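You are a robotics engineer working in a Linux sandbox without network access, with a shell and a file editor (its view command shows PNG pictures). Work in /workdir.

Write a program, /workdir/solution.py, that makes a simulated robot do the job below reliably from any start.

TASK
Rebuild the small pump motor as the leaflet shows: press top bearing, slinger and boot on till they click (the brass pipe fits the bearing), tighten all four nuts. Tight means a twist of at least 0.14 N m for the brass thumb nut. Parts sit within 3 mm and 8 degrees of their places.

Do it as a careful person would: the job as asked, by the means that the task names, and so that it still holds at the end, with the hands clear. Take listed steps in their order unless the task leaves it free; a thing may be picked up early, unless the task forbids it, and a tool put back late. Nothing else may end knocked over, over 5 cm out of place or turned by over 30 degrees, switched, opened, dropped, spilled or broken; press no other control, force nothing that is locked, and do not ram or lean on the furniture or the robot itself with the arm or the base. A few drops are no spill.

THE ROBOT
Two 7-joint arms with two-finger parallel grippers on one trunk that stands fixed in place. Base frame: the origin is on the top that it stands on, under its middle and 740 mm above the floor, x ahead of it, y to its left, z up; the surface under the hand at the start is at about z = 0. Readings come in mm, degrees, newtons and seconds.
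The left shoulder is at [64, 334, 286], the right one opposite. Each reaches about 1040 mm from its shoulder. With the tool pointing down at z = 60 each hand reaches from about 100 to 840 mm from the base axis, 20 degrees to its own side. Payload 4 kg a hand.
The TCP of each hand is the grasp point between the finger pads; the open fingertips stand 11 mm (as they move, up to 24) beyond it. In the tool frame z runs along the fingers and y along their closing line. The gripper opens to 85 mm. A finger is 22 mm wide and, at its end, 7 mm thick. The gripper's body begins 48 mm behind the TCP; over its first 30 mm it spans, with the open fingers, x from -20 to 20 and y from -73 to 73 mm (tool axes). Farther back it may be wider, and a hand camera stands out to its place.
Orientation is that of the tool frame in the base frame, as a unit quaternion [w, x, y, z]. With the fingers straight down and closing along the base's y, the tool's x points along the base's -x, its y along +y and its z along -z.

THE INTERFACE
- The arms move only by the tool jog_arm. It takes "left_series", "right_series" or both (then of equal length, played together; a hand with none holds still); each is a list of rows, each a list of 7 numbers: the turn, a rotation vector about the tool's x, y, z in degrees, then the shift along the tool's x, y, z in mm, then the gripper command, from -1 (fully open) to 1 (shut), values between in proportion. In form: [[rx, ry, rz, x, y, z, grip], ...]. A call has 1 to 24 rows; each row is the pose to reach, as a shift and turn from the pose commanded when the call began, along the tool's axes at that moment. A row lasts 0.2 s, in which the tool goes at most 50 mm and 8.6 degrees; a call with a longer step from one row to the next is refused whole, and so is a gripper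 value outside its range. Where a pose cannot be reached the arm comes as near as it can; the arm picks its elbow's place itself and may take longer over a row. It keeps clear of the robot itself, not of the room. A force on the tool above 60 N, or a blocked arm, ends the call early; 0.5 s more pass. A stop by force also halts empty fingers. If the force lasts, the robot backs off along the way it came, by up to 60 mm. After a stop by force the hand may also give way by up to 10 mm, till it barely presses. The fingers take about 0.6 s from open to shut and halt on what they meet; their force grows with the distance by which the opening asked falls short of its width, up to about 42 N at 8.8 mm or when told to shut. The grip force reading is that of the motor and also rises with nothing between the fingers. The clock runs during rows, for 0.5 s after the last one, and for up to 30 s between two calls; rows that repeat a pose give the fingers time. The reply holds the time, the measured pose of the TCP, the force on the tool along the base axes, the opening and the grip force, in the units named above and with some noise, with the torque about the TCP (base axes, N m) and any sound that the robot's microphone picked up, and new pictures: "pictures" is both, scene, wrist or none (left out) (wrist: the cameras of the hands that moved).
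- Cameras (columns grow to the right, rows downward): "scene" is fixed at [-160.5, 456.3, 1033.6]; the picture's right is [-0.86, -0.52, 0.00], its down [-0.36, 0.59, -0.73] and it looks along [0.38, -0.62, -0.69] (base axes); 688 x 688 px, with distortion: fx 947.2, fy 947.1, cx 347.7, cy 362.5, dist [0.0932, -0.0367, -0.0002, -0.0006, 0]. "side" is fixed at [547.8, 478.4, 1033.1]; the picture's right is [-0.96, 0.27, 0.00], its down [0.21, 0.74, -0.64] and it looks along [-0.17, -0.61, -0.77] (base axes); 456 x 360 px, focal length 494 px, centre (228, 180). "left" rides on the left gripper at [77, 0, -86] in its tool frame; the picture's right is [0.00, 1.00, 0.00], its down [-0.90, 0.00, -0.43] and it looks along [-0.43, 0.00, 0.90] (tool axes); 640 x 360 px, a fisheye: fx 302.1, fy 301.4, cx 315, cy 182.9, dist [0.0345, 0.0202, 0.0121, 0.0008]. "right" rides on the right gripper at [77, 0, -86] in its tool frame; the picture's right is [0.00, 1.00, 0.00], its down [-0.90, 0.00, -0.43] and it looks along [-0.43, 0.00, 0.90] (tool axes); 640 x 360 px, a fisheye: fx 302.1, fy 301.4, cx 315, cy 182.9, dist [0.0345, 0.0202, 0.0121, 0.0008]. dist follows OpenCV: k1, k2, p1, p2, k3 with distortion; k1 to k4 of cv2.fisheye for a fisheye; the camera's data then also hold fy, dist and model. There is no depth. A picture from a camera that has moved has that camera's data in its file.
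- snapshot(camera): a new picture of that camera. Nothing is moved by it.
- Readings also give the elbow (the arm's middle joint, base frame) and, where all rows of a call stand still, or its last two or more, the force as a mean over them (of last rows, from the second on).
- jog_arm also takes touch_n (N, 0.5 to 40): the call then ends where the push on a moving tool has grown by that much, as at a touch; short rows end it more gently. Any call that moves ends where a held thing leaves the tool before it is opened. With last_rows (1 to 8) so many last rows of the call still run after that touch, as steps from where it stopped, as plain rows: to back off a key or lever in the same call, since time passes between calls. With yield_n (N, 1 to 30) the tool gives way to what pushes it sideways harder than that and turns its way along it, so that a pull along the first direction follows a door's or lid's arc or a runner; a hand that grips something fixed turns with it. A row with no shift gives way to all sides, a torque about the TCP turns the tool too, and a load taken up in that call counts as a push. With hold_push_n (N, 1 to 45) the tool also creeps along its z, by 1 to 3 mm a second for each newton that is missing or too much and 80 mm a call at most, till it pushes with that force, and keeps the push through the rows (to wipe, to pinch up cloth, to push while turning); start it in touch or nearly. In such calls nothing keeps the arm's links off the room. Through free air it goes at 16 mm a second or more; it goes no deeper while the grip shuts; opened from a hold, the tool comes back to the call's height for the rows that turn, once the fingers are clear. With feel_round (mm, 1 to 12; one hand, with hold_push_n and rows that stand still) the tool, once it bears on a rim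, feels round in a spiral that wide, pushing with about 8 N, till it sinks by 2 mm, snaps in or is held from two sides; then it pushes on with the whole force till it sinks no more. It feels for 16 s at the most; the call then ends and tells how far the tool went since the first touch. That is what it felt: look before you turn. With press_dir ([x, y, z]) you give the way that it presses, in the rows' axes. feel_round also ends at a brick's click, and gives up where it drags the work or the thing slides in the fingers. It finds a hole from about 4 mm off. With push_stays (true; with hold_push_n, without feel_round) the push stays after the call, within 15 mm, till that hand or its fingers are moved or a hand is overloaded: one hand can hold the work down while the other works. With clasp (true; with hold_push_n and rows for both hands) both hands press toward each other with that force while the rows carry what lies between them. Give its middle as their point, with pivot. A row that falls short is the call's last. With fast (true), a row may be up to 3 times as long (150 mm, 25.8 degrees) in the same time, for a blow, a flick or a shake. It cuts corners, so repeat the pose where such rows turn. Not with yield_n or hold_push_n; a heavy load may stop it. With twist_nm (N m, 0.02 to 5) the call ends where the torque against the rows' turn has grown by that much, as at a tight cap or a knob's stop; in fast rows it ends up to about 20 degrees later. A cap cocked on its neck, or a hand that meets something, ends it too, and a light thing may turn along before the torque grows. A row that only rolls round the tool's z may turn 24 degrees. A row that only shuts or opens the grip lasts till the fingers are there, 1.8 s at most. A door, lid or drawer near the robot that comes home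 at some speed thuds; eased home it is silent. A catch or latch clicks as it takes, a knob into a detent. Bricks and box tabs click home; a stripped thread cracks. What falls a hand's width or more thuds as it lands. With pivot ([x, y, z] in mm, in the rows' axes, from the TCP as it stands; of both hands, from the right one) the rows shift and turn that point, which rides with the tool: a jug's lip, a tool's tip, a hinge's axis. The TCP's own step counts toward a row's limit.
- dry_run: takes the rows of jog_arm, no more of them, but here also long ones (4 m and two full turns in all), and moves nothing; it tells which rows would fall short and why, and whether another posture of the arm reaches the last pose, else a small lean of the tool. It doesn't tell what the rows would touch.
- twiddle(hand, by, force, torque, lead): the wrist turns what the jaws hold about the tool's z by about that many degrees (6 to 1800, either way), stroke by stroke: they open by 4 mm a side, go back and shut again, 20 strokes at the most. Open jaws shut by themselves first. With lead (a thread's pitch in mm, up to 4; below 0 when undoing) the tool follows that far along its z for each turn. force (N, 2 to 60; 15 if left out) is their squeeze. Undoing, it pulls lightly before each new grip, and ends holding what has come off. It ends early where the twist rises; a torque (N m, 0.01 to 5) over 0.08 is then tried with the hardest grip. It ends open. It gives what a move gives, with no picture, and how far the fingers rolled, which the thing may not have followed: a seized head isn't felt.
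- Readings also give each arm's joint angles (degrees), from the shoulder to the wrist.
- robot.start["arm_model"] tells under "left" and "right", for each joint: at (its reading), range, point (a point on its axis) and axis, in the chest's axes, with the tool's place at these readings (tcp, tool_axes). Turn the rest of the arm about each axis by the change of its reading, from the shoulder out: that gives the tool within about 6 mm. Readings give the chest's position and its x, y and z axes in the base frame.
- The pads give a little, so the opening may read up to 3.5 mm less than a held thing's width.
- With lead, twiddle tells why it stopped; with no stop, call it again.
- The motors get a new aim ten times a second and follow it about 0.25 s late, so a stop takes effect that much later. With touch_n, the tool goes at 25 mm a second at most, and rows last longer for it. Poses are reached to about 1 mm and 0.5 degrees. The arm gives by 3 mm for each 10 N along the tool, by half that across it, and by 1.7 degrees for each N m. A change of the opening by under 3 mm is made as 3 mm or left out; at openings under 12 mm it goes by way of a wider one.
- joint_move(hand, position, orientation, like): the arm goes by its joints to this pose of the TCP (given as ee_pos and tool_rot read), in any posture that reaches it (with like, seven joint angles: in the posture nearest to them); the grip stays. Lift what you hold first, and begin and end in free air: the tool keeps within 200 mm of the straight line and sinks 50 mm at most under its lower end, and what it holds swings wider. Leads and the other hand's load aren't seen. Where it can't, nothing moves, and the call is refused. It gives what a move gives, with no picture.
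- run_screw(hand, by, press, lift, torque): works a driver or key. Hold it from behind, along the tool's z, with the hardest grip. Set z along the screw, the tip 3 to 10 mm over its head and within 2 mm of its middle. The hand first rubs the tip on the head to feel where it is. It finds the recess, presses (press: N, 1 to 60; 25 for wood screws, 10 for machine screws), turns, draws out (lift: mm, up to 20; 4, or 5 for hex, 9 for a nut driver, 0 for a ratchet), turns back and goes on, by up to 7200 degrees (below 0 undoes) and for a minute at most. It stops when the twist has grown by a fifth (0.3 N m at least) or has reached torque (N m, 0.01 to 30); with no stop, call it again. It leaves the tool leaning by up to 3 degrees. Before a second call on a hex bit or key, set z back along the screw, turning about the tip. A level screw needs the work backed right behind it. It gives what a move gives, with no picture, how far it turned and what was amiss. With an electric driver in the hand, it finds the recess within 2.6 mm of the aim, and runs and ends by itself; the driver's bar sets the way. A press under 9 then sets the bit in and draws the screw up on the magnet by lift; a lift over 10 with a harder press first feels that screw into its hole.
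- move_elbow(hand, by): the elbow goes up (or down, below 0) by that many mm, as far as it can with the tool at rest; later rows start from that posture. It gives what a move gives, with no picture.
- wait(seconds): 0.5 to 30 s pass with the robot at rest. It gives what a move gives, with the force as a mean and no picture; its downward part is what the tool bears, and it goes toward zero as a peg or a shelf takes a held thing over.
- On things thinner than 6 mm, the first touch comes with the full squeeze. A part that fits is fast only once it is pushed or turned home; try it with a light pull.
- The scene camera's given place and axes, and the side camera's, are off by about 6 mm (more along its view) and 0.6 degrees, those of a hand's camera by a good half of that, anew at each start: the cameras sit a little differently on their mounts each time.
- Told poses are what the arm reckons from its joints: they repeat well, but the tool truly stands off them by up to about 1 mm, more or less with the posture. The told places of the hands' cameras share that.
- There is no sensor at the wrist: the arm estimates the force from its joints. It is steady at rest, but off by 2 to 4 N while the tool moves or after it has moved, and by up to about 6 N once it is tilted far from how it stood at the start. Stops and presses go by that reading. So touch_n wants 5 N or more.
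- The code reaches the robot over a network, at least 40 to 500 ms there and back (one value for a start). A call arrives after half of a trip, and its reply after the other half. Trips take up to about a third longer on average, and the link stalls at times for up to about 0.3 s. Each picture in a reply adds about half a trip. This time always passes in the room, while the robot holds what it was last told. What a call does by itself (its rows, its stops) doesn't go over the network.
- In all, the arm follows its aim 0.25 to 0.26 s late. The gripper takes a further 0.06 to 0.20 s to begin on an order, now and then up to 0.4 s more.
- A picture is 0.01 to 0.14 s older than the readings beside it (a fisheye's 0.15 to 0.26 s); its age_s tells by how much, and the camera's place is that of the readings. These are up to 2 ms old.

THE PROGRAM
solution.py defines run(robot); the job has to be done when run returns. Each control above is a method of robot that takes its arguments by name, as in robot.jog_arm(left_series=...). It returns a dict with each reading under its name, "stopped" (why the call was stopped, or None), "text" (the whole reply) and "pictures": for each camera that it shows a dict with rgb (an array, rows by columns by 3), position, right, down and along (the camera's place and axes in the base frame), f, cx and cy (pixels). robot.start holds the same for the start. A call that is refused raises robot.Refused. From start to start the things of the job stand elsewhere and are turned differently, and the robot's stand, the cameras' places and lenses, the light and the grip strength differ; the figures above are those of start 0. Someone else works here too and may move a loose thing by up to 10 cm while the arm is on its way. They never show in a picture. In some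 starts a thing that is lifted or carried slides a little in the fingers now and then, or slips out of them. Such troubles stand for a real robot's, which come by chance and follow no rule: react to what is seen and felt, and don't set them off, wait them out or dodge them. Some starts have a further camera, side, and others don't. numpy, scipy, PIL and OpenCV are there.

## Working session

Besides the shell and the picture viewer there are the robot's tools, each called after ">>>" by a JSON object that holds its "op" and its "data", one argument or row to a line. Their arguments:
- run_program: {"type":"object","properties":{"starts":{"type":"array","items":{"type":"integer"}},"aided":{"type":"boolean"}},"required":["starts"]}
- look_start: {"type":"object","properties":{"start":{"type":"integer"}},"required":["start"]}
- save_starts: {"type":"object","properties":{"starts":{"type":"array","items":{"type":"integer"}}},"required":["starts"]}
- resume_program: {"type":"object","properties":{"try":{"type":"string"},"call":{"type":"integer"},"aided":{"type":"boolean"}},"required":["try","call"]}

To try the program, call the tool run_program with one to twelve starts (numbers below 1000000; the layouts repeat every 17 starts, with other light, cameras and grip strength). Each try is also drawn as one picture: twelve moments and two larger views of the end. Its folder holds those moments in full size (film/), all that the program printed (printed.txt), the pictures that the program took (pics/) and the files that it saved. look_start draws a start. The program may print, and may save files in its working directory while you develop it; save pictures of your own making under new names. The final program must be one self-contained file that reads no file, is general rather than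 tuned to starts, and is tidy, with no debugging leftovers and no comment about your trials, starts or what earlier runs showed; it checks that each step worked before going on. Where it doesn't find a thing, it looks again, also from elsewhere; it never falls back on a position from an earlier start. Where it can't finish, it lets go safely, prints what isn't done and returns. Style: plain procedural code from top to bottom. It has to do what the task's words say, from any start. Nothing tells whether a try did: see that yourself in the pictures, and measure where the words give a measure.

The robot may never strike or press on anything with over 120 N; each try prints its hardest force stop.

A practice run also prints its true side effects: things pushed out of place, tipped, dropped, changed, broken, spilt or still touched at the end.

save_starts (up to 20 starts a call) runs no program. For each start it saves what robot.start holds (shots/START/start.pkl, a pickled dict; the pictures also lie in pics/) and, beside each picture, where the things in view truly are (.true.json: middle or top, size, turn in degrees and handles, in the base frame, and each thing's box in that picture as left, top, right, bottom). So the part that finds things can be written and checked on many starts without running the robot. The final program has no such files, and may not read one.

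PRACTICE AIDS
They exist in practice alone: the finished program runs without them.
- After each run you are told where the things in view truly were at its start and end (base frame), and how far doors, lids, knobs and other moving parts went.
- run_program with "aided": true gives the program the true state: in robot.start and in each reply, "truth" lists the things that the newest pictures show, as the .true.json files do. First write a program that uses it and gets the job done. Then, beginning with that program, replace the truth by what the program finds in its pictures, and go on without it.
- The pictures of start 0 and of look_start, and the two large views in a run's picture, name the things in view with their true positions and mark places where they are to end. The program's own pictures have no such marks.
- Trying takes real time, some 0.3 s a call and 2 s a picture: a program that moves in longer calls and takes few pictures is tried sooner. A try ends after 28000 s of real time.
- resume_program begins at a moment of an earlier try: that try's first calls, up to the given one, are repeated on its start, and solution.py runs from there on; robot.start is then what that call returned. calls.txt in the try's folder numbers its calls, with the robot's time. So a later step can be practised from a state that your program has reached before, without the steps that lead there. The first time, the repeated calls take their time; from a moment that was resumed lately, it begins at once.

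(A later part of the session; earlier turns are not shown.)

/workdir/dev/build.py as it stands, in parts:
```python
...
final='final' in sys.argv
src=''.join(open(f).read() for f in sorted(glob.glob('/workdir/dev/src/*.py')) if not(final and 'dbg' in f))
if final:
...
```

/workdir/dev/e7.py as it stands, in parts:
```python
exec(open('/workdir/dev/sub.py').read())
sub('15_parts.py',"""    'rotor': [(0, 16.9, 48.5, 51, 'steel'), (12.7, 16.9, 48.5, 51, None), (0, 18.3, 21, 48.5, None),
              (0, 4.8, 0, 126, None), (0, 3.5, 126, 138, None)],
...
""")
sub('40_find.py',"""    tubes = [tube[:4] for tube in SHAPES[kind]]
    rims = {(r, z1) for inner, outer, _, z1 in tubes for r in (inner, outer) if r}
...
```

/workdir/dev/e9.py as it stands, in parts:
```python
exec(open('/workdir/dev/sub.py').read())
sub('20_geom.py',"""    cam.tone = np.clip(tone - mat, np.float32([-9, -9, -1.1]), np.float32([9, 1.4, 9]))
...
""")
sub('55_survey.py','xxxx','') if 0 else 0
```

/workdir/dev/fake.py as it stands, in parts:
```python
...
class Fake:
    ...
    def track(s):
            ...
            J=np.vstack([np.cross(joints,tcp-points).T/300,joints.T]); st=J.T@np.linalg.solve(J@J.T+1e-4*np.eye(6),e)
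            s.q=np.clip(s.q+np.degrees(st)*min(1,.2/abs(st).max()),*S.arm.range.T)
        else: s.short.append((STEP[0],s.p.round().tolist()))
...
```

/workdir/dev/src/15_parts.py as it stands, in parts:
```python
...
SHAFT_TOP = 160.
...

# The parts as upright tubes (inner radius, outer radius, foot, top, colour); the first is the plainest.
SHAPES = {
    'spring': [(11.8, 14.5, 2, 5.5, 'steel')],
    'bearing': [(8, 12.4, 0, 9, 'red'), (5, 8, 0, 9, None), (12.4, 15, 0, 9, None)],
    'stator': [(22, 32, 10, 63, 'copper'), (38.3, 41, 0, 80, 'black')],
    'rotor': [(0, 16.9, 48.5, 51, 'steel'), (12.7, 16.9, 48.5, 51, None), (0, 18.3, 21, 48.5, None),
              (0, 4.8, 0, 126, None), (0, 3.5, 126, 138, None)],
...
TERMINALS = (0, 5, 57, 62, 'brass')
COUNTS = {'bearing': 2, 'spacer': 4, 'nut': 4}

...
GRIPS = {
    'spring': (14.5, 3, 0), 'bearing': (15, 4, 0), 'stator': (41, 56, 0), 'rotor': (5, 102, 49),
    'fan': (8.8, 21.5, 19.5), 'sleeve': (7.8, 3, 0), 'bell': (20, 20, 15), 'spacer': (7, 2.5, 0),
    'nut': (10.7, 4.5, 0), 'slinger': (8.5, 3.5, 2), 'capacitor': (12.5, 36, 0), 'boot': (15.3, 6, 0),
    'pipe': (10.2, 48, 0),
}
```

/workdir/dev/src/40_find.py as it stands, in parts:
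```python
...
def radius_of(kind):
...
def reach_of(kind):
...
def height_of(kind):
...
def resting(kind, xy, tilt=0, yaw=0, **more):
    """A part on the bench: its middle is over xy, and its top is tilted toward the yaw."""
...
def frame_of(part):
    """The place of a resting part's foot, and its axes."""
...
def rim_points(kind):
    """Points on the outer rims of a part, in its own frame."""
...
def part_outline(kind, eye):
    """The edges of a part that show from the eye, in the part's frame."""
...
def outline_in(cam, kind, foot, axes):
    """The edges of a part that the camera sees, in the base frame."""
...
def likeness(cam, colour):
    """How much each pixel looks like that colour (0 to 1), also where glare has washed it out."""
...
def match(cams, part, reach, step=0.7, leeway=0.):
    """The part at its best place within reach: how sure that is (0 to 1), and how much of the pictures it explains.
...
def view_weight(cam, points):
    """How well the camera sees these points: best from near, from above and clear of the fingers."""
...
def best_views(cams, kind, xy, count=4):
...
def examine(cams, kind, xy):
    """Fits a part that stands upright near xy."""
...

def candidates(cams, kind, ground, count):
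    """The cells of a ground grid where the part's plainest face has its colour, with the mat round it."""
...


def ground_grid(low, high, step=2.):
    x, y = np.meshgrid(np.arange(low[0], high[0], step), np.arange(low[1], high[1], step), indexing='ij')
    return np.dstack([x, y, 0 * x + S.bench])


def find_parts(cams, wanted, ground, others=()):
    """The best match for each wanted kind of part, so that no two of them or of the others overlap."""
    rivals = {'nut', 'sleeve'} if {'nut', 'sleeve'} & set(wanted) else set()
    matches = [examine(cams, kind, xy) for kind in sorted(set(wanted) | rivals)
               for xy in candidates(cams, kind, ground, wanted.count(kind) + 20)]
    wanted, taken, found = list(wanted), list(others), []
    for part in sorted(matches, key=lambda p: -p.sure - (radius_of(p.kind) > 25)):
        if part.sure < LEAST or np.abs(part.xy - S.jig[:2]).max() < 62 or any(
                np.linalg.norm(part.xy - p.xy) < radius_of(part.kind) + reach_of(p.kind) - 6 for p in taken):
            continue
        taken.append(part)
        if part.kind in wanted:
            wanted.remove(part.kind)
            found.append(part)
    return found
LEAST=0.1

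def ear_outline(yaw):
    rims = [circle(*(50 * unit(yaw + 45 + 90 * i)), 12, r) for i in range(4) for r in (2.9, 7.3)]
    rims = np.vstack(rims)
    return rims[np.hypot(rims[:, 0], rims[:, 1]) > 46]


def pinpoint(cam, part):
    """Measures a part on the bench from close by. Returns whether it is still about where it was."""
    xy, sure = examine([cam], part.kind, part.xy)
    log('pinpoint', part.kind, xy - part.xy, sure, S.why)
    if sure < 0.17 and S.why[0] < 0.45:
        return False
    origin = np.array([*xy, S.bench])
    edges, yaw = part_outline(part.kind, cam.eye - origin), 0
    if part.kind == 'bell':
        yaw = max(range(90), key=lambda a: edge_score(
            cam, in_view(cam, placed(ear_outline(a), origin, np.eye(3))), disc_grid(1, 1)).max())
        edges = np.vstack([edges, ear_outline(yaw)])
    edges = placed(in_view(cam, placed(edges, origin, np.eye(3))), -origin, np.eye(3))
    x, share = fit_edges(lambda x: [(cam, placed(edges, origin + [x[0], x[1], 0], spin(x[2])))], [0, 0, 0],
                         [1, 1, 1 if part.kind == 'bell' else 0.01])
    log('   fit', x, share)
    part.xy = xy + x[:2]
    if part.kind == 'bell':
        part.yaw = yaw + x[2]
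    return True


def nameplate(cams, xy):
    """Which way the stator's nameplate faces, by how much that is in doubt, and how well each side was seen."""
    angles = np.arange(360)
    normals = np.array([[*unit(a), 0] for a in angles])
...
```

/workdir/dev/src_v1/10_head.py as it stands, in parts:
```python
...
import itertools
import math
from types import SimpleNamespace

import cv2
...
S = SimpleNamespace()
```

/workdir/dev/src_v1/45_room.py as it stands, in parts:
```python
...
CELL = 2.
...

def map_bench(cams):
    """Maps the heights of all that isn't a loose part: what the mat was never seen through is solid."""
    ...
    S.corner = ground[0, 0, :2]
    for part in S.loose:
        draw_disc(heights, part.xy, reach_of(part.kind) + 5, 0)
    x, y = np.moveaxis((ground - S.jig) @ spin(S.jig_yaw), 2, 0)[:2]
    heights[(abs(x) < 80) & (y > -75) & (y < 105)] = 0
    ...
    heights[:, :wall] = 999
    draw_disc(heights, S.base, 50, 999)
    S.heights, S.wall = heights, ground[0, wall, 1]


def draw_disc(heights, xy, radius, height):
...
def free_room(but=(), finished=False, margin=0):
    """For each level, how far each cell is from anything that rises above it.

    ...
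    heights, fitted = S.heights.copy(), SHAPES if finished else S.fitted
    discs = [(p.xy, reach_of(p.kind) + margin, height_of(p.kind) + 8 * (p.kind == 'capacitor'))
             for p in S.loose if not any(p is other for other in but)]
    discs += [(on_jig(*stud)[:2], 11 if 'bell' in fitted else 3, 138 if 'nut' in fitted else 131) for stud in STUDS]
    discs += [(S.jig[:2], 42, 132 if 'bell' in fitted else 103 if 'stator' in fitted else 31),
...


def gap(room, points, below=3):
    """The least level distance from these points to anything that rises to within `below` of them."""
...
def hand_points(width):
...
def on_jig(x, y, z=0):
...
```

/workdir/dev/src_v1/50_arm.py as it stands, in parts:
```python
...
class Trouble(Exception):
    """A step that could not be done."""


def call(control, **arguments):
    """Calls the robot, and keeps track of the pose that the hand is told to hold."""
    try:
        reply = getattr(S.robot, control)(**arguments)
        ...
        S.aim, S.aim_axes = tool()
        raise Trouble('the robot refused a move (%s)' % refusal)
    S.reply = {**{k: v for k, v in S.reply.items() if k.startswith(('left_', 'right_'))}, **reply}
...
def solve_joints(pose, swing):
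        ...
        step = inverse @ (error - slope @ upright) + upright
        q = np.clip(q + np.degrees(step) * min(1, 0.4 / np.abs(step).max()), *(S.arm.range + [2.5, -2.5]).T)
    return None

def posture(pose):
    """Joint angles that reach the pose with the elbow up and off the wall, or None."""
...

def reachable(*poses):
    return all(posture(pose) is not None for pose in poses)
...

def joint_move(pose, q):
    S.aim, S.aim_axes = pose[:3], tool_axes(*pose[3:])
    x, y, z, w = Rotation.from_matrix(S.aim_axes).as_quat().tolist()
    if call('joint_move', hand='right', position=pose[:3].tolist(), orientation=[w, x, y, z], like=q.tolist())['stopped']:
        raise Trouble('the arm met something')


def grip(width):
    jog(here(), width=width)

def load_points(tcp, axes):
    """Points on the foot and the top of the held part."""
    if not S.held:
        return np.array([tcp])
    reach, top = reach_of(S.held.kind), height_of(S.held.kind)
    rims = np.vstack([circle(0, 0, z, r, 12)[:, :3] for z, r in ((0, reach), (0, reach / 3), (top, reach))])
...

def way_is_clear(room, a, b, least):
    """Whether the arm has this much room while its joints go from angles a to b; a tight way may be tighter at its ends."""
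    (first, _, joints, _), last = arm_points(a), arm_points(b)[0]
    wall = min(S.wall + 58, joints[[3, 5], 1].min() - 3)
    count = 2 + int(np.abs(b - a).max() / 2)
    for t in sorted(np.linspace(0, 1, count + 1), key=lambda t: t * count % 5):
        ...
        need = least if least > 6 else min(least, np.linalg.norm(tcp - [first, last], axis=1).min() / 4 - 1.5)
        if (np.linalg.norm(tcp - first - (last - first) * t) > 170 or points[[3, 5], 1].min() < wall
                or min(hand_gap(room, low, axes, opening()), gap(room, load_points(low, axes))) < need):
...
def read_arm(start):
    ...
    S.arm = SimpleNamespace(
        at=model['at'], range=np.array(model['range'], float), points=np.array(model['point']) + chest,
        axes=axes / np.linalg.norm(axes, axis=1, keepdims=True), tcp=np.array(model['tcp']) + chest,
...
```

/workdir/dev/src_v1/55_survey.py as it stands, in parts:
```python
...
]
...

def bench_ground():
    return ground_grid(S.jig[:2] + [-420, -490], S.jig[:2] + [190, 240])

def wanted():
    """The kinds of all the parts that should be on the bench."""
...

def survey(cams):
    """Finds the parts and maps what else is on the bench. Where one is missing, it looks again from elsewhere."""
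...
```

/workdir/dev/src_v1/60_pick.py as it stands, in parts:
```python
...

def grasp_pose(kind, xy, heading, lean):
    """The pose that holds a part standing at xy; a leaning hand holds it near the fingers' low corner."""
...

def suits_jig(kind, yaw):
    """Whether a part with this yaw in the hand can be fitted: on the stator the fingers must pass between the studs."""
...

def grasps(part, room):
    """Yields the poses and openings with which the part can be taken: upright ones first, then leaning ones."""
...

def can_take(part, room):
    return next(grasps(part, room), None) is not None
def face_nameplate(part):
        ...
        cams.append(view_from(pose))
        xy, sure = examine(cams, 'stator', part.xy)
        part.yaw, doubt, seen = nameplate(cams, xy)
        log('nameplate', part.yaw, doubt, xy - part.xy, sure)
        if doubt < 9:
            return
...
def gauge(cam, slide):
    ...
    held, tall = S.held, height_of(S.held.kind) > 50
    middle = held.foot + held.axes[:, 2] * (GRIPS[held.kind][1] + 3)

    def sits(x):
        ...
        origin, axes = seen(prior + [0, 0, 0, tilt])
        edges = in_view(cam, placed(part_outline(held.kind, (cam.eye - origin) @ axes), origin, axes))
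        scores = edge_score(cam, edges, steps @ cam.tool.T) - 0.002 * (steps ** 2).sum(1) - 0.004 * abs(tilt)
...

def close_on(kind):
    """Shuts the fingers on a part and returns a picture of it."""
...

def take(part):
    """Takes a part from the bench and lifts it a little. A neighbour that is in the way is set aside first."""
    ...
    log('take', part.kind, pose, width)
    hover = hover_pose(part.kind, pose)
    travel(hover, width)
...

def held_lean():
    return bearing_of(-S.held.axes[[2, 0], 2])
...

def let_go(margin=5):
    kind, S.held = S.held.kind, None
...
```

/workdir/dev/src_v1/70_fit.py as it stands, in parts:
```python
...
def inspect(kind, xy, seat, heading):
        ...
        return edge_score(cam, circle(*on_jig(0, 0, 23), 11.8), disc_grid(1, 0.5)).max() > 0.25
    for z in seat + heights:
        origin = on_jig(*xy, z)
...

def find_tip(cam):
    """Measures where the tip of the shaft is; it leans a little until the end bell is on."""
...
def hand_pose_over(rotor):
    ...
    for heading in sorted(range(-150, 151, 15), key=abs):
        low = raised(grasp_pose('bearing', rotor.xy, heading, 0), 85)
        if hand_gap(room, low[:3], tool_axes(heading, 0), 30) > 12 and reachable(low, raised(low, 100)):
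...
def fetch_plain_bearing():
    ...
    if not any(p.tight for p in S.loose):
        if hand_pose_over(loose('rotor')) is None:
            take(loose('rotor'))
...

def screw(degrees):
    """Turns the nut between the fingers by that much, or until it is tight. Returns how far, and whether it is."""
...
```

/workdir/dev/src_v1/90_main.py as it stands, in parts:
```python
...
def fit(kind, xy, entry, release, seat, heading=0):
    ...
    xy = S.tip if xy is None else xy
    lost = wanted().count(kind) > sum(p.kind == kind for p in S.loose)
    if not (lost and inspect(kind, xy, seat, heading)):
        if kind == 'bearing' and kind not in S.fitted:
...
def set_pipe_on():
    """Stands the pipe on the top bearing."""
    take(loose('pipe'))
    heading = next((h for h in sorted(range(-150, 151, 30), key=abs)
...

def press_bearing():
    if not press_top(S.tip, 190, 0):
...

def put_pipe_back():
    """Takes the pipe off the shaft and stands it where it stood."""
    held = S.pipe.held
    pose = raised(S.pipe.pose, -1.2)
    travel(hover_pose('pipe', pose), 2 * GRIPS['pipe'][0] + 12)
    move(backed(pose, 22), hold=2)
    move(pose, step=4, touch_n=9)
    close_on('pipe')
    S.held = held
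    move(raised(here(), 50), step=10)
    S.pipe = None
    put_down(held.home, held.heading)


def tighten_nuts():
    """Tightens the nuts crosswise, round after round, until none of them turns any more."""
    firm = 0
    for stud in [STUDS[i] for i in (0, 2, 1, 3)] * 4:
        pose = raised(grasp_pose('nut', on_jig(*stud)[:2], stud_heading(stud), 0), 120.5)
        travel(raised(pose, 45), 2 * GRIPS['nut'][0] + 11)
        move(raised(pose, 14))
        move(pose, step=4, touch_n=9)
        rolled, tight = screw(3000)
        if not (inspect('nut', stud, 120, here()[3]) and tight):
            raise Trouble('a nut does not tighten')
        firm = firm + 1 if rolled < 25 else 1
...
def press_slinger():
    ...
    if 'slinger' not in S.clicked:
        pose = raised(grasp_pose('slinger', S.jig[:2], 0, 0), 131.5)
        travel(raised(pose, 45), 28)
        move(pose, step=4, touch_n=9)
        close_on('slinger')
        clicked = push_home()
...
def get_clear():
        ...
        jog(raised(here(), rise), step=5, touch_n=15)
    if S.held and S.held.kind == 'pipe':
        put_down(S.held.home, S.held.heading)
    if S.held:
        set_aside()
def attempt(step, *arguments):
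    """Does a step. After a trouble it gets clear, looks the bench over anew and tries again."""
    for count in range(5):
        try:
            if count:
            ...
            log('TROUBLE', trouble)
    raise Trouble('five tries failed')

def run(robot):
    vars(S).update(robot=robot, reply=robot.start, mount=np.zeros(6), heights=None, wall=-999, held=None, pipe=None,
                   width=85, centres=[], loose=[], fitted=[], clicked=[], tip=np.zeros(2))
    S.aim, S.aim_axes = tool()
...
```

View /workdir/v/a.png

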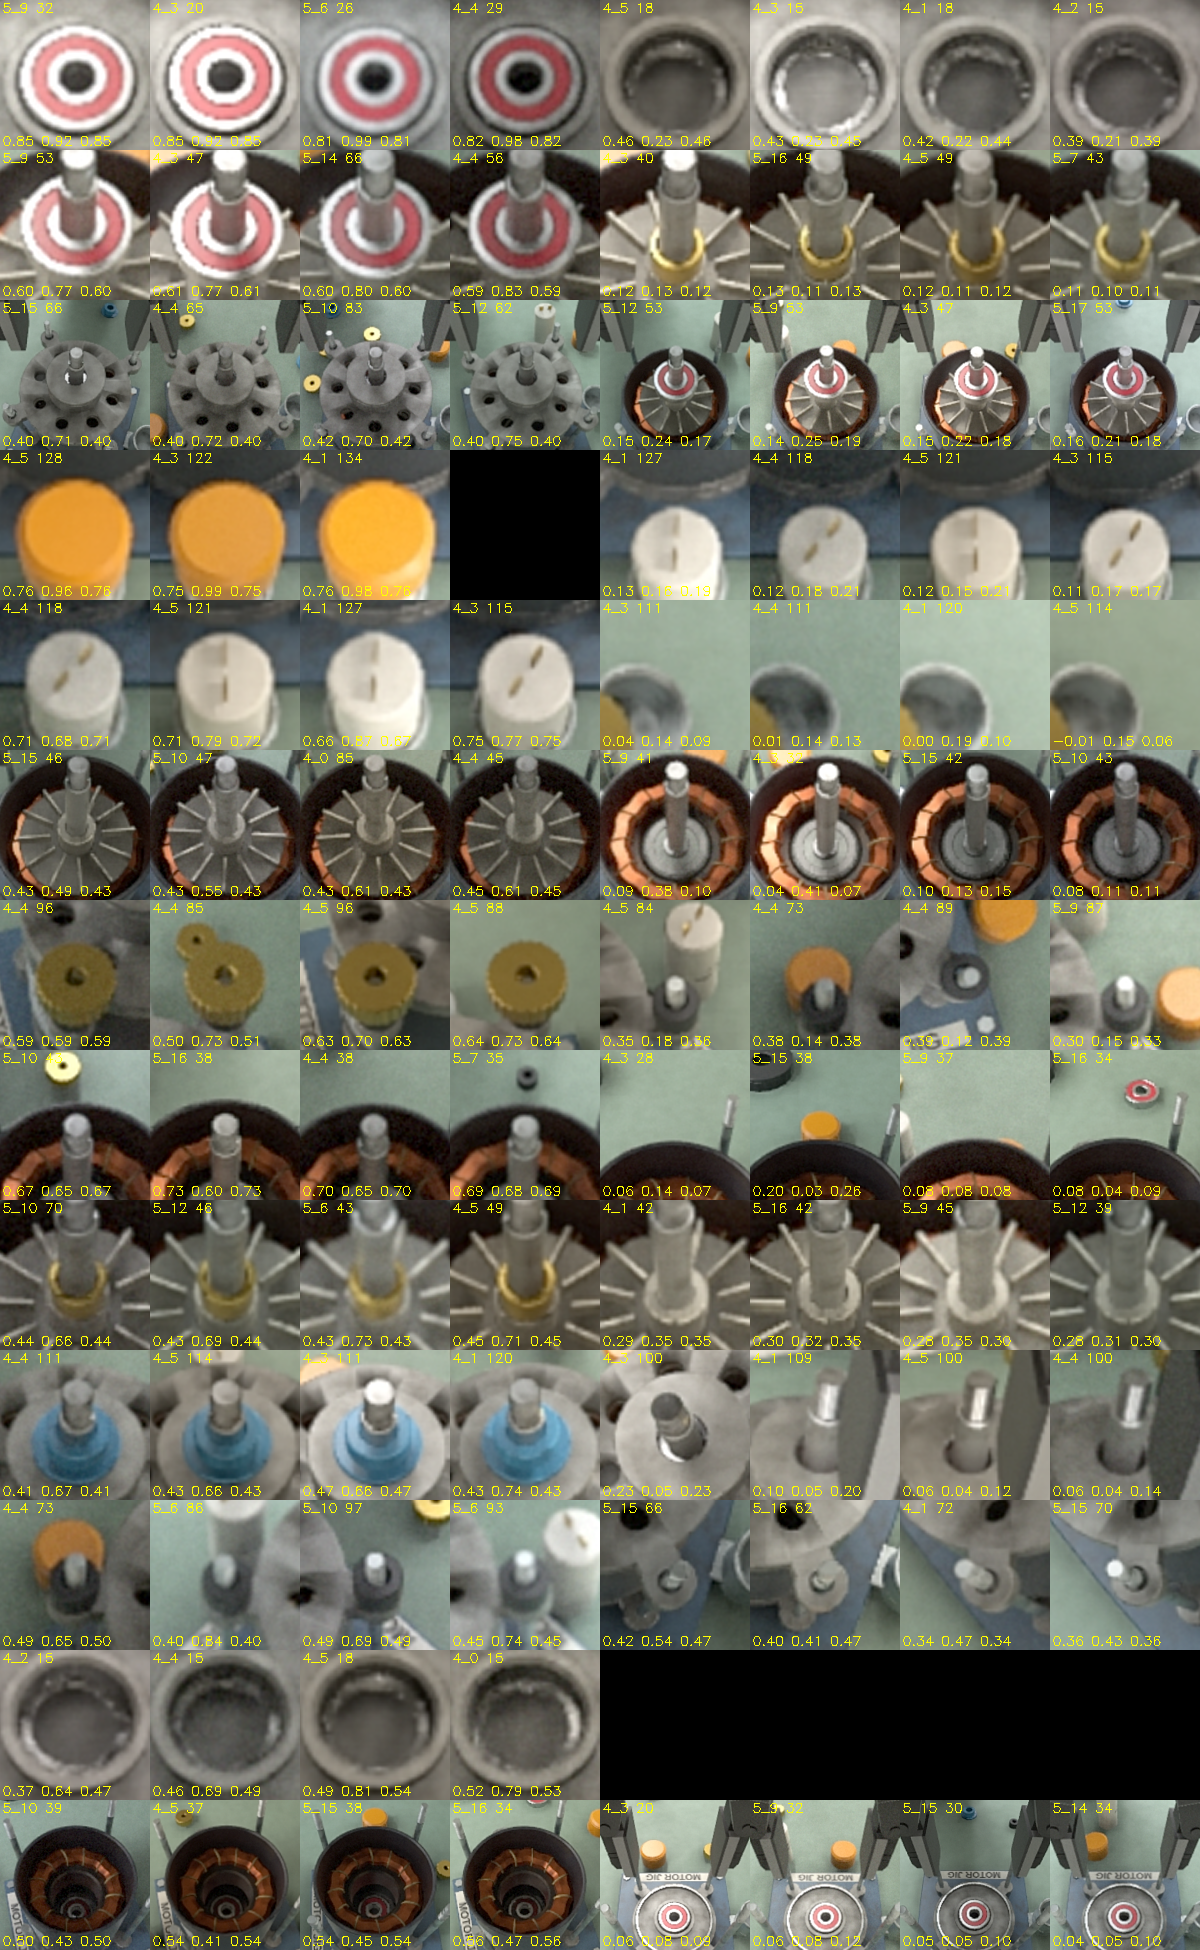

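```bash
cd /workdir; rm dev/src/42_fallen.py; python3 - <<'E'
exec(open('/workdir/dev/sub.py').read())
def cut(f,a,b,new):
    p='/workdir/dev/src/'+f; s=open(p).read(); i=s.index(a); j=s.index(b,i) if b else len(s); open(p,'w').write(s[:i]+new+s[j:])
sub('15_parts.py',"COUNTS =","EITHER_WAY_UP = ('spring', 'bearing', 'sleeve', 'spacer')\nCOUNTS =")
sub('15_parts.py',"# The parts as upright tubes","# The parts as upright tubes")
# ---- finding
cut('40_find.py','def candidates(','def ear_outline','''def ground_grid(low, high, step=2.):
    x, y = np.meshgrid(np.arange(low[0], high[0], step), np.arange(low[1], high[1], step), indexing='ij')
    return np.dstack([x, y, 0 * x + S.bench])


def colour_map(cams, colour, points):
    """How much a grid of points looks like that colour, and how much like the mat, over all views."""
    total, weight = 0, 0.02
    for cam in cams:
        w = view_weight(cam, points)[..., None] ** 0.5
        likes = np.dstack([likeness(cam, colour) * (1 - likeness(cam, 'mat')), likeness(cam, 'mat')])
        total, weight = total + w * sample(likes, project(cam, points)), weight + w
    return cv2.split(np.float32(total / weight))


def ring_mean(image, inner, outer):
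    g = np.arange(-round(outer / CELL), round(outer / CELL) + 1) * CELL
    ring = np.abs(np.hypot(*np.meshgrid(g, g)) - (inner + outer) / 2) <= (outer - inner) / 2
    return cv2.filter2D(image, -1, ring / ring.sum(), borderType=cv2.BORDER_CONSTANT)


def peaks_of(score, ground, apart, count):
    peaks = np.argwhere((score >= cv2.dilate(score, np.ones((int(apart / CELL) * 2 + 1,) * 2))) & (score > 0.03))
    return [ground[i, j, :2] for i, j in sorted(peaks, key=lambda p: -score[p[0], p[1]])[:count]]


def candidates(cams, kind, ground):
    """The cells of a ground grid where the part's plainest face has its colour, with the mat round it."""
    inner, outer, _, z, colour = SHAPES[kind][0]
    face, mat = colour_map(cams, colour, ground + [0, 0, z])
    around = ring_mean(mat, radius_of(kind) + 2.1, radius_of(kind) + 8)
    return peaks_of(ring_mean(face, inner, outer) * around ** (2 if kind == 'spacer' else 1), ground, 8, 24)


def find_parts(cams, wanted):
    """The best upright match for each wanted kind of part, so that no two of them overlap."""
    ground = ground_grid(S.jig[:2] + [-420, -490], S.jig[:2] + [190, 240])
    rivals = {'nut', 'sleeve'} if {'nut', 'sleeve'} & set(wanted) else set()
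    matches = [examine(cams, kind, xy) for kind in sorted(set(wanted) | rivals) for xy in candidates(cams, kind, ground)]
    for part in matches:
        part.merit = part.sure + (radius_of(part.kind) > 25)
        if any(kind == part.kind and np.linalg.norm(xy - part.xy) < 8 for kind, xy in S.let_down):
            part.merit /= 2
    wanted, taken, found = list(wanted), [], []
    for part in sorted(matches, key=lambda p: -p.merit):
        if part.sure < 0.16 or np.abs(part.xy - S.jig[:2]).max() < 62 or any(
                np.linalg.norm(part.xy - p.xy) < radius_of(part.kind) + reach_of(p.kind) - 6 for p in taken):
            continue
        taken.append(part)
        if part.kind in wanted:
            wanted.remove(part.kind)
            found.append(part)
    return found


def make_out(cams, kind, xy):
    """The pose, among all in which a part can rest on the bench near xy, that suits the pictures best."""
    size = np.hypot(radius_of(kind), height_of(kind) / 2)
    step, options = (12 if size < 25 else 8 if size < 50 else 5), []
    for tilt in range(0, 1 if kind == 'spring' else 91 if kind in EITHER_WAY_UP else 181, 30):
        rough = [match(cams, resting(kind, xy, tilt, yaw), size * 0.7, size / 16, size / 300)
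                 for yaw in range(0, 360 if tilt % 180 else 1, step)]
        for part in sorted(rough, key=lambda p: -p.merit)[:6 if tilt == 90 else 2]:
            best = match(cams, part, 1 + size / 12, 0.5)
            for by in (step / 2, step / 2, step / 4, step / 8) if tilt % 180 else ():
                turns = [(0, by), (0, -by)] + [(1.2 * by, 0), (-1.2 * by, 0)] * (tilt != 90)
                near = [match(cams, resting(kind, best.xy, best.tilt + a, best.yaw + b), 2, 0.5) for a, b in turns]
                best = max(near + [best], key=lambda p: p.merit)
            best.merit *= 0.85 if tilt % 90 else 1
            options.append(best)
    S.options = sorted(options, key=lambda p: -p.merit)  #DBG
    return max(options, key=lambda p: p.merit)


''')
cut('40_find.py','def pinpoint(','def nameplate','''def pinpoint(cam, part):
    """Measures a part on the bench from close by. Returns whether it is still about where it was."""
    near = match([cam], part, 4 + radius_of(part.kind) / 5)
    log('pinpoint', part.kind, near.xy - part.xy, near.sure, near.edges)
    if near.sure < 0.15 and near.edges < 0.45:
        S.let_down.append((part.kind, part.xy))
        return False
    part.xy = near.xy
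    if part.tilt:
        return True
    origin = np.array([*part.xy, S.bench])
    edges = part_outline(part.kind, cam.eye - origin)
    if part.kind == 'bell':
        part.yaw = max(range(90), key=lambda a: edge_score(
            cam, in_view(cam, placed(ear_outline(a), origin, np.eye(3))), disc_grid(1, 1)).max())
        edges = np.vstack([edges, ear_outline(part.yaw)])
    edges = placed(in_view(cam, placed(edges, origin, np.eye(3))), -origin, np.eye(3))
    x, share = fit_edges(lambda x: [(cam, placed(edges, origin + [x[0], x[1], 0], spin(x[2])))], [0, 0, 0],
                         [1, 1, 1 if part.kind == 'bell' else 0.01])
    log('   fit', x, share)
    part.xy, part.yaw = part.xy + x[:2], part.yaw + x[2]
    return True


''')
# ---- room
cut('45_room.py','def map_bench(','    bare =','''def map_ground():
    return ground_grid(S.jig[:2] + [-480, -560], S.jig[:2] + [420, 460], CELL)


def footprint(part):
    """Discs (middle, radius, height) that cover a loose part."""
    if not part.tilt:
        return [(part.xy, reach_of(part.kind), height_of(part.kind) + 8 * (part.kind == 'capacitor'))]
    foot, axes = frame_of(part)
    return [(point[:2], outer, point[2] + outer * abs(axes[2, 0]) - S.bench) for _, outer, z0, z1, _ in SHAPES[part.kind]
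            for point in foot + axes[:, 2] * np.linspace(z0, z1, 2 + int((z1 - z0) / outer))[:, None]]


def map_bench(cams):
    """Maps the heights of all that isn't a loose part: what the mat was never seen through is solid."""
    ground = map_ground()
''')
sub('45_room.py',"""    for part in S.loose:
        draw_disc(heights, part.xy, reach_of(part.kind) + 5, 0)
""","""    for xy, radius, _ in itertools.chain(*map(footprint, S.loose)):
        draw_disc(heights, xy, radius + 5, 0)
""")
sub('45_room.py',"""    draw_disc(heights, S.base, 50, 999)
""","""    for pillar in (S.base, (0, 0)):
        draw_disc(heights, pillar, 50, 999)
""")
sub('45_room.py',"""    discs = [(p.xy, reach_of(p.kind) + margin, height_of(p.kind) + 8 * (p.kind == 'capacitor'))
             for p in S.loose if not any(p is other for other in but)]
""","""    discs = [(xy, radius + margin, height) for p in S.loose if not any(p is other for other in but)
             for xy, radius, height in footprint(p)]
""")
# ---- arm
sub('50_arm.py','''    """A step that could not be done."""
''','''    """A step that could not be done."""


class Refusal(Trouble):
    """A move that the robot would not make."""
''')
sub('50_arm.py',"raise Trouble('the robot refused","raise Refusal('the robot refused")
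sub('50_arm.py',"*(S.arm.range + [2.5, -2.5]).T)","*S.arm.range.T)")
sub('50_arm.py',"at=model['at'], range=np.array(model['range'], float), points=np.array(model['point']) + chest,",
 "at=model['at'], range=np.array(model['range']) + np.outer([2.5] * 6 + [6], [1, -1]),\n        points=np.array(model['point']) + chest,")
cut('50_arm.py','def posture(','def reachable','''def arm_gap(points):
    """How much room the arm's links have to spare, from the wall and from the robot's mast."""
    links = np.vstack([np.linspace(points[a], points[b], 16) for a, b in ((1, 3), (3, 5), (5, 6))])
    return min(points[[3, 5], 1].min() - S.wall - 62, np.hypot(*links[:, :2].T).min() - 106)


def posture(pose):
    """Joint angles that reach the pose with the elbow up and the links clear, and not refused before; or None."""
    for swing in (0, 35, -35, 70, -70):
        q = solve_joints(pose, swing)
        if q is None and not swing:
            break
        if q is not None and arm_gap(arm_points(q)[2]) > 0 and all(np.abs(q - old).max() > 12 for old in S.refused):
            return q
    return None


''')
sub('50_arm.py',"    wall = min(S.wall + 58, joints[[3, 5], 1].min() - 3)\n","    spare = min(0, arm_gap(joints)) - 4\n")
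sub('50_arm.py',"points[[3, 5], 1].min() < wall","arm_gap(points) < spare")
cut('50_arm.py','    reach, top = reach_of(S.held.kind)','def way_is_clear','''    return (rim_points(S.held.kind) @ S.held.axes.T + S.held.foot) @ axes.T + tcp


''')
sub('50_arm.py','"""Points on the foot and the top of the held part."""','"""Points on the rims of the held part."""')
sub('50_arm.py',"""        joint_move(pose, q)
    if width is not None:""","""        try:
            joint_move(pose, q)
        except Refusal:
            S.refused.append(q)
            log('REFUSED', pose, q)
            if len(S.refused) % 6 == 0:
                raise
            return travel(goal, width)
    if width is not None:""")
# ---- survey
cut('55_survey.py','def bench_ground','def wanted','')
cut('55_survey.py','def survey(',None,'''def missing():
    """The kinds of the parts that should be on the bench but are not known to be there."""
    return list((Counter(wanted()) - Counter(p.kind for p in S.loose)).elements())


def study(kind, xy):
    """Looks at the place of a part from close by and from three sides. Returns how the part rests there, or None."""
    room, cams, sides, size = free_room(), [], [], max(height_of(kind), 2 * radius_of(kind))
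    for z in 50 + 0.8 * size + np.array([0, 40, 90, 150]):
        views = [(side, side + turn) for side in range(0, 360, 20) for turn in (90, -90)]
        for side, heading in sorted(views, key=lambda v: abs(wrap(v[1] - here()[3]))):
            pose = np.array([*(xy + 0.75 * (z + 86) * unit(side) - 40 * unit(heading)), z, heading, 0])
            sight = np.linspace([*xy, 10], pose[:3] + [*(77 * unit(heading)), 86], 40)
            if (len(sides) < 3 and all(abs(wrap(side - other)) > 70 for other in sides)
                    and gap(room, sight[sight[:, 2] > size], 0) > 3
                    and hand_gap(room, pose[:3], tool_axes(heading, 0), 85) > 15 and reachable(pose)):
                sides.append(side)
                cams.append(view_from(pose))
    part = cams and make_out(cams, kind, xy)
    if cams and np.linalg.norm(part.xy - xy) > size / 4:
        part = make_out(cams, kind, part.xy)
    log('study', kind, xy, len(cams), cams and [(o.xy.round(1).tolist(), round(o.tilt), round(o.yaw), round(o.sure, 2), round(o.merit, 2)) for o in S.options if o is part or frame_of(o)[1][:, 2] @ frame_of(part)[1][:, 2] < 0.8][:3])
    return part if cams and part.sure > 0.15 else None


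def search(cams, kind, hints):
    """Looks for a part that has strayed, where the bench used to be bare and now shows its colour. Returns it or None."""
    ground, radius = map_ground(), radius_of(kind)
    colour = [tube[4] for tube in SHAPES[kind] if tube[4]][-1]
    like = colour_map(cams, colour, ground + [0, 0, min(radius, height_of(kind))])[0] * S.bare
    for xy, reach, _ in itertools.chain(*map(footprint, S.loose)):
        draw_disc(like, xy, reach + 3, 0)
    spots = peaks_of(ring_mean(like, 0, max(radius, height_of(kind) / 3)), ground, radius + 5, 4)
    hints = hints + [xy for xy in spots if all(np.linalg.norm(xy - other) > radius for other in hints)]
    guesses = sorted((make_out(best_views(cams, kind, xy, 3), kind, xy) for xy in hints), key=lambda p: -p.sure)
    log('search', kind, [(g.xy.round().tolist(), round(g.tilt), round(g.sure, 2)) for g in guesses])
    return next(filter(None, (study(kind, guess.xy) for guess in guesses[:2] if guess.sure > 0.08)), None)


def survey(cams):
    """Finds the parts and maps what else is on the bench. Where one is missing, it looks again from elsewhere.

    Later on, a part that isn't where it was may have fallen, so it is searched for in any pose.
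    """
    known = S.loose
    for z, heading, spots in SURVEYS:
        for xy in S.jig[:2] + spots:
            if np.linalg.norm(xy - S.base) > 200:
                cams += filter(None, [view_from([*xy, z, heading, 0])])
        S.loose = found = find_parts(cams, wanted())
        log('found', len(S.loose), 'of', len(wanted()), [(p.kind, p.xy.round().tolist(), round(p.sure, 2)) for p in S.loose])
        if S.bare is not None:
            S.loose = [old for old in known if not old.tilt
                       and any(p.kind == old.kind and np.linalg.norm(p.xy - old.xy) < 4 for p in found)]
            map_bench(cams)
            for kind in missing():
                hints = [p.xy for p in found if p.kind == kind and all(np.linalg.norm(p.xy - q.xy) > 8 for q in S.loose)]
                S.loose += filter(None, [search(cams, kind, hints)])
            known = S.loose
        map_bench(cams)
        if not missing() and min([1] + [p.sure for p in found]) > 0.2:
            break
    if S.bare is None:
        S.bare = cv2.dilate(np.float32(S.heights == 0), np.ones((5, 5)))
    for part in S.loose:
        if part.kind == 'stator' and not part.tilt:
            part.yaw = nameplate(cams, part.xy)[0]
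''')
sub('10_head.py',"import math\n","import math\nfrom collections import Counter\n")
# ---- picking
cut('60_pick.py','def grasp_pose(','def suits_jig','''def hold_of(part):
    """The radius at which a part is held, and how far it rises over the fingertips there."""
    if part.tilt:
        return radius_of(part.kind), 2 * radius_of(part.kind)
    return GRIPS[part.kind][0], height_of(part.kind) - GRIPS[part.kind][1]


def grasp_pose(part, heading, lean):
    """The pose that holds a part; a leaning hand holds it near the fingers' low corner.

    A fallen part is held by its widest tube.
    """
    sin, cos = math.sin(math.radians(abs(lean))), math.cos(math.radians(lean))
    if part.tilt:
        foot, axes = frame_of(part)
        z0, z1 = max(SHAPES[part.kind], key=lambda tube: tube[1])[2:4]
        point = foot + axes[:, 2] * np.clip((z0 + z1) / 2, *((z1 - 20, z1) if part.tilt < 135 else (z0, z0 + 20)))
        spare = point[2] - S.bench - 1.5
        across = max(0, 11 - spare / (sin + cos)) * np.clip(lean / 45, -1, 1)
        inside = min(8, (spare - (11 - abs(across)) * sin) / cos)
    else:
        _, height, floor = GRIPS[part.kind]
        across, inside = np.clip(lean / 4, -9, 9), 0
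        point = np.array([*part.xy, S.bench + max(height, floor + 1.5 + (11 - abs(across)) * sin)])
    return np.array([*(point - tool_axes(heading, lean) @ [across, 0, fingertip(2 * hold_of(part)[0]) - inside]), heading, lean])


def backed(pose, by):
    return pose - np.r_[tool_axes(*pose[3:])[:, 2] * by, 0, 0]


def hover_pose(part, grasp):
    return backed(grasp, hold_of(part)[1] + 32 + (35 if radius_of(part.kind) > 25 and not part.tilt else 0))


''')
cut('60_pick.py','def grasps(','def can_take','''def ways_to_take(part):
    """Groups of headings and leans, each with what it costs; the better groups first.

    A standing part is best taken upright, a fallen one with the wrist leaning toward its top, so that the hand can stand it up.
    """
    around, leans = part.yaw + np.arange(0, 360, 5), range(-60, 46, 5)
    if not part.tilt:
        return [[(heading, 0, 0) for heading in around if suits_jig(part.kind, part.yaw - heading)],
                [(heading, lean, abs(lean) / 4) for heading in around for lean in leans]]
    if part.tilt == 180:
        return [[(heading, lean, abs(abs(lean) - 50) / 2) for heading in around for lean in leans]]
    ways = [(part.yaw + turn, lean, lean * side) for turn, side in ((0, 1), (180, -1)) for lean in leans]
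    either = part.kind in EITHER_WAY_UP and part.tilt == 90
    return [[(heading, lean, abs((abs(toward) if either else toward) - min(45, part.tilt / 2))) for heading, lean, toward in ways]]


def grasps(part, room):
    """Yields the poses and openings with which the part can be taken, the best first."""
    for ways, least in zip(ways_to_take(part), (0 if part.tilt else 2, 0)):
        options = []
        for (heading, lean, cost), margin in itertools.product(ways, (6, 3)):
            pose, width = grasp_pose(part, heading, lean), min(85, 2 * (hold_of(part)[0] + margin))
            side = (pose[:2] + 310 * math.sin(math.radians(lean)) * unit(heading)) - S.base
            if np.linalg.norm(side) > 200 and abs(wrap(heading - bearing_of(side))) < 170:
                spare = hand_gap(room, pose[:3], tool_axes(heading, lean), width)
                if spare > least:
                    options.append((cost + 40 / spare + 12 / margin + abs(wrap(heading)) / 90, pose, width))
        for _, pose, width in sorted(options, key=lambda o: o[0]):
            if reachable(pose, hover_pose(part, pose)):
                yield pose, width


''')
sub('60_pick.py',"""        xy, sure = examine(cams, 'stator', part.xy)
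        part.yaw, doubt, seen = nameplate(cams, xy)
        log('nameplate', part.yaw, doubt, xy - part.xy, sure)
""","""        part.yaw, doubt, seen = nameplate(cams, examine(cams, 'stator', part.xy).xy)
        log('nameplate', part.yaw, doubt)
""")
sub('60_pick.py',"    middle = held.foot + held.axes[:, 2] * (GRIPS[held.kind][1] + 3)\n",
"    middle = held.foot + held.axes[:, 2] * (([0, 0, fingertip(held.width) - 3] - held.foot) @ held.axes[:, 2])\n")
sub('60_pick.py',"edges = in_view(cam, placed(part_outline(held.kind, (cam.eye - origin) @ axes), origin, axes))","edges = outline_in(cam, held.kind, origin, axes)")
cut('60_pick.py','def close_on(','def take(','''def close_on(part):
    """Shuts the fingers on a part and returns a picture of it."""
    cam = look(here(), width=0)
    if abs(opening() + 1 - 2 * hold_of(part)[0]) > 3:
        S.let_down.append((part.kind, part.xy))
        raise Trouble('the fingers missed the ' + part.kind)
    return cam


''')
cut('60_pick.py',"    hover = hover_pose(part.kind, pose)",'def held_lean','''    hover = hover_pose(part, pose)
    travel(hover, width)
    if not pinpoint(look(hover), part):
        raise Trouble('the %s is no longer where it was' % part.kind)
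    if part.kind == 'pipe' and S.home is None:
        S.home = part.xy
    pose = grasp_pose(part, *pose[3:])
    move(backed(pose, hold_of(part)[1] + 5))
    move(pose, step=4, touch_n=9)
    cam, (foot, axes) = close_on(part), frame_of(part)
    S.held = SimpleNamespace(kind=part.kind, foot=(foot - cam.tcp) @ cam.tool * [1, 0, 1],
                             axes=tool_axes(*pose[3:]).T @ axes, width=opening(), part=part)
    S.loose = [p for p in S.loose if p is not part]
    gauge(cam, 0.2)
    move(raised(here(), 30), step=15)


''')
cut('60_pick.py','def let_go(',None,'''def let_go():
    width, S.held = S.held.width, None
    grip(min(85, width + 11))


def leans_to_put_down():
    """The leans with which the held part may be put down, each with the tilt that it is left with.

    A squat part settles by itself from a small tilt; one that can't be stood up in one go is laid on its side.
    """
    upright, squat = held_lean(), height_of(S.held.kind) < 30
    lean, side = np.clip(upright, -60, 45), upright - math.copysign(80 if squat else 90, upright - here()[4])
    standing = [(lean, 0)] if abs(upright - lean) < (30 if squat else 4) else []
    return standing + [(np.clip(side, -60, 45), 90)] * (S.held.part.tilt > 0) if S.held.part.tilt else [(upright, 0)]


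def landing(xy, heading, lean):
    """The pose at which the held part comes down on the bench at xy, and how far the fingertips are over the bench then."""
    axes = tool_axes(heading, lean)
    middle = axes @ (S.held.foot + S.held.axes[:, 2] * height_of(S.held.kind) / 2)
    tips = (hand_points(round(S.held.width))[0] @ axes[2]).min()
    low = min(load_points(np.zeros(3), axes)[:, 2].min(), tips - 1.5)
    return np.array([*(xy - middle[:2]), S.bench - low, heading, lean]), tips - low


def put_down(xy, heading, tilt=0):
    """Puts the held part on the bench, and returns it. How a part that had fallen rests now is looked at anew."""
    def goal():
        return landing(xy, heading, min(leans_to_put_down(), key=lambda way: abs(way[1] - tilt))[0])

    held = S.held
    travel(raised(goal()[0], 30))
    gauge(look(here()), 1.5)
    pose, spare = goal()
    move(raised(pose, 16))
    sink(raised(pose, -min(3, spare - 1)))
    if here()[2] > pose[2] + 4:
        draw_disc(S.heights, xy, reach_of(held.kind), here()[2] - pose[2] + 5)
        raise Trouble('something is in the way of the ' + held.kind)
    part = resting(held.kind, xy, 0, held_yaw(heading))
    let_go()
    S.loose.append(part)
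    move(hover_pose(held.part, here()))
    if held.part.tilt:
        part = study(held.kind, xy)
        S.loose[-1:] = filter(None, [part])
        if not part:
            raise Trouble('the %s did not stay where it was put' % held.kind)
    part.tight = held.part.tight
    return part


def has_room(room, pose, width):
    return hand_gap(room, pose[:3], tool_axes(*pose[3:]), width) > 10 and reachable(pose, backed(pose, 130))


def set_aside(away_from=None):
    """Puts the held part on a free spot from which it can best be taken: standing if it can be, else on its side."""
    room, kind, now, options = free_room(finished=True), S.held.kind, here(), []
    width = min(85, S.held.width + 13)
    for spot in ground_grid(S.jig[:2] + [-330, -430], S.jig[:2] + [130, 240], 15).reshape(-1, 3):
        spare = gap(room, np.array([spot])) - reach_of(kind)
        if spare > 15 and 275 < np.linalg.norm(spot[:2] - S.base) < 600 and (
                away_from is None or np.linalg.norm(spot[:2] - away_from) > 130):
            detour = np.linalg.norm(spot[:2] - now[:2]) / 10 + np.linalg.norm(spot - S.jig) / 20
            options.append((detour + max(0, S.wall + 260 - spot[1]) / 2 - min(spare, 60), spot[:2]))
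    for (lean, tilt), (_, xy) in itertools.product(leans_to_put_down(), sorted(options, key=lambda o: o[0])):
        turned = now[3] + bearing_of(xy - S.base) - bearing_of(now[:2] - S.base)
        for heading in turned + np.array(sorted(range(-150, 181, 30), key=abs)):
            if tilt:
                top = bearing_of(tool_axes(heading, lean) @ S.held.axes[:, 2])
                again = [grasp_pose(resting(kind, xy, 90, top), top + turn, way) for turn, way in ((180, -45), (0, 45))]
            else:
                again = [grasp_pose(resting(kind, xy), wrap(held_yaw(heading) + 90, 180) * (kind == 'stator'), 0)]
            pose = landing(xy, heading, lean)[0]
            if (gap(room, load_points(pose[:3], tool_axes(heading, lean))) > 10 and has_room(room, pose, width)
                    and any(has_room(room, p, width) for p in again)):
                log('set aside', kind, pose, tilt)
                return put_down(xy, heading, tilt)
    raise Trouble('there is no free spot for the ' + kind)


def standing(kind):
    """The part of this kind that is next to be used, stood up if it has fallen. A bearing that proved tight comes last."""
    parts = [p for p in S.loose if p.kind == kind]
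    if not parts:
        raise Trouble('the %s was not found' % kind)
    part = min(parts, key=lambda p: (p.tight, -p.tilt, np.linalg.norm(p.xy - S.jig[:2])))
    for _ in range(7):
        if not part.tilt:
            return part
        take(part)
        part = set_aside()
    raise Trouble('the %s could not be stood up' % kind)


def fetch(kind):
    """Takes a part of this kind with the hand upright; one that needs a leaning hand is first stood elsewhere."""
    part = standing(kind)
    if kind == 'stator':
        face_nameplate(part)
    for _ in range(3):
        take(part)
        if abs(held_lean()) < 3 and suits_jig(kind, held_yaw(0)):
            return
        part = set_aside()
    raise Trouble('the %s could not be taken upright' % kind)

''')
# ---- fitting
cut('70_fit.py',"    for z in seat + heights:","def find_tip",'''    inner, outer, _, top, colour = SHAPES[kind][kind == 'fan']
    for z in seat + heights:
        origin = on_jig(*xy, z)
        edges = part_outline(kind, cam.eye - origin)
        edges = in_view(cam, placed(edges[edges[:, 2] > height_of(kind) - (5 if kind == 'fan' else 25)], origin, np.eye(3)))
        scores.append(edge_score(cam, edges, disc_grid(1.5, 0.5)).max())
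    score = np.array(scores)[abs(heights) <= 2].max()
    face = in_view(cam, circle(*on_jig(*xy, seat + top), (inner + outer) / 2))[:, :3]
    like = shifted(cam, likeness(cam, colour), face, disc_grid(1.5, 0.5)).mean(1).max()
    log('inspect', kind, round(score, 2), round(max(scores), 2), heights[np.argmax(scores)], like)
    if kind in ('rotor', 'fan', 'sleeve', 'bearing', 'bell') and seat + height_of(kind) > 100:
        find_tip(cam)
    return score * like > (0.23 if kind == 'spacer' else 0.15) and score > 0.85 * max(scores)


''')
sub('70_fit.py',"grasp_pose('bearing', rotor.xy, heading, 0)","grasp_pose(resting('bearing', rotor.xy), heading, 0)")
cut('70_fit.py',"        if hand_pose_over(loose('rotor'))","def screw",'''        rotor = standing('rotor')
        if hand_pose_over(rotor) is None:
            take(rotor)
            rotor = set_aside()
        fetch('bearing')
        S.held.part.tight = is_tight(rotor)
        if not S.held.part.tight:
            return
        set_aside()
    fetch('bearing')


''')
sub('90_main.py',"""    lost = wanted().count(kind) > sum(p.kind == kind for p in S.loose)
    if not (lost and inspect(""","""    if not (kind in missing() and inspect(""")
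cut('90_main.py',"    take(loose('pipe'))","def press_bearing",'''    take(standing('pipe'))
    heading = next((h for h in sorted(range(-150, 151, 30), key=abs)
                    if reachable(*(holding_at(on_jig(0, 0, z), h) for z in (125, 180)))), 0)
    lower_onto(S.tip, SHAFT_TOP, 125.7, heading)
    S.pipe = SimpleNamespace(held=S.held, pose=here())
    let_go()
    move(hover_pose(S.pipe.held.part, here()))


''')
cut('90_main.py',"def put_pipe_back","def tighten_nuts",'''def put_pipe_back():
    """Takes the pipe off the shaft, or from where it has strayed to, and stands it as it stood."""
    if S.pipe:
        held, pose = S.pipe.held, raised(S.pipe.pose, -1.2)
        travel(hover_pose(held.part, pose), held.width + 13)
        move(backed(pose, 22), hold=2)
        move(pose, step=4, touch_n=9)
        close_on(held.part)
        S.held, S.pipe = held, None
        move(raised(here(), 50), step=10)
    else:
        pipe = standing('pipe')
        if np.linalg.norm(pipe.xy - S.home) < 20:
            return
        take(pipe)
    room, same = free_room(), -held_yaw(0)
    for turn, shift in itertools.product(sorted(range(-170, 181, 10), key=abs), sorted(disc_grid(20, 10), key=np.linalg.norm)):
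        pose = landing(S.home + shift[:2], same + turn, held_lean())[0]
        axes = tool_axes(*pose[3:])
        if min(hand_gap(room, pose[:3], axes, 32), gap(room, load_points(pose[:3], axes))) > 0 and reachable(pose, raised(pose, 30)):
            return put_down(S.home + shift[:2], same + turn)
    raise Trouble('there is no room to put the pipe back')


''')
sub('90_main.py',"grasp_pose('nut', on_jig(*stud)[:2], stud_heading(stud), 0)","grasp_pose(resting('nut', on_jig(*stud)[:2]), stud_heading(stud), 0)")
sub('90_main.py',"""        pose = raised(grasp_pose('slinger', S.jig[:2], 0, 0), 131.5)""","""        slinger = resting('slinger', S.jig[:2])
        pose = raised(grasp_pose(slinger, 0, 0), 131.5)""")
sub('90_main.py',"close_on('slinger')","close_on(slinger)")
sub('90_main.py',"""    if S.held and S.held.kind == 'pipe':
        put_down(S.held.home, S.held.heading)
""","")
sub('90_main.py',"    for count in range(5):\n","    S.refused = []\n    for count in range(8):\n")
sub('90_main.py',"five tries failed","eight tries failed")
sub('90_main.py',"""heights=None, wall=-999, held=None, pipe=None,
                   width=85, centres=[], loose=[], fitted=[], clicked=[], tip=np.zeros(2))""","""heights=None, bare=None, wall=-999, held=None,
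                   pipe=None, home=None, width=85, centres=[], loose=[], let_down=[], refused=[], fitted=[], clicked=[],
                   tip=np.zeros(2))""")
E
grep -n "LEAST\|loose(" dev/src/*.py; python3 -c "
import pickle; d=pickle.load(open('shots/0/start.pkl','rb')); print(d['arm_model']['right']['range'])"; python3 dev/build.py; python3 -m pyflakes solution.py
```

```text
[[-175.0, 175.0], [-126.0, 126.0], [-175.0, 175.0], [2.0, 145.0], [-175.0, 175.0], [-117.0, 117.0], [-175.0, 175.0]]
1806 lines
python3.13: No module named pyflakes
```

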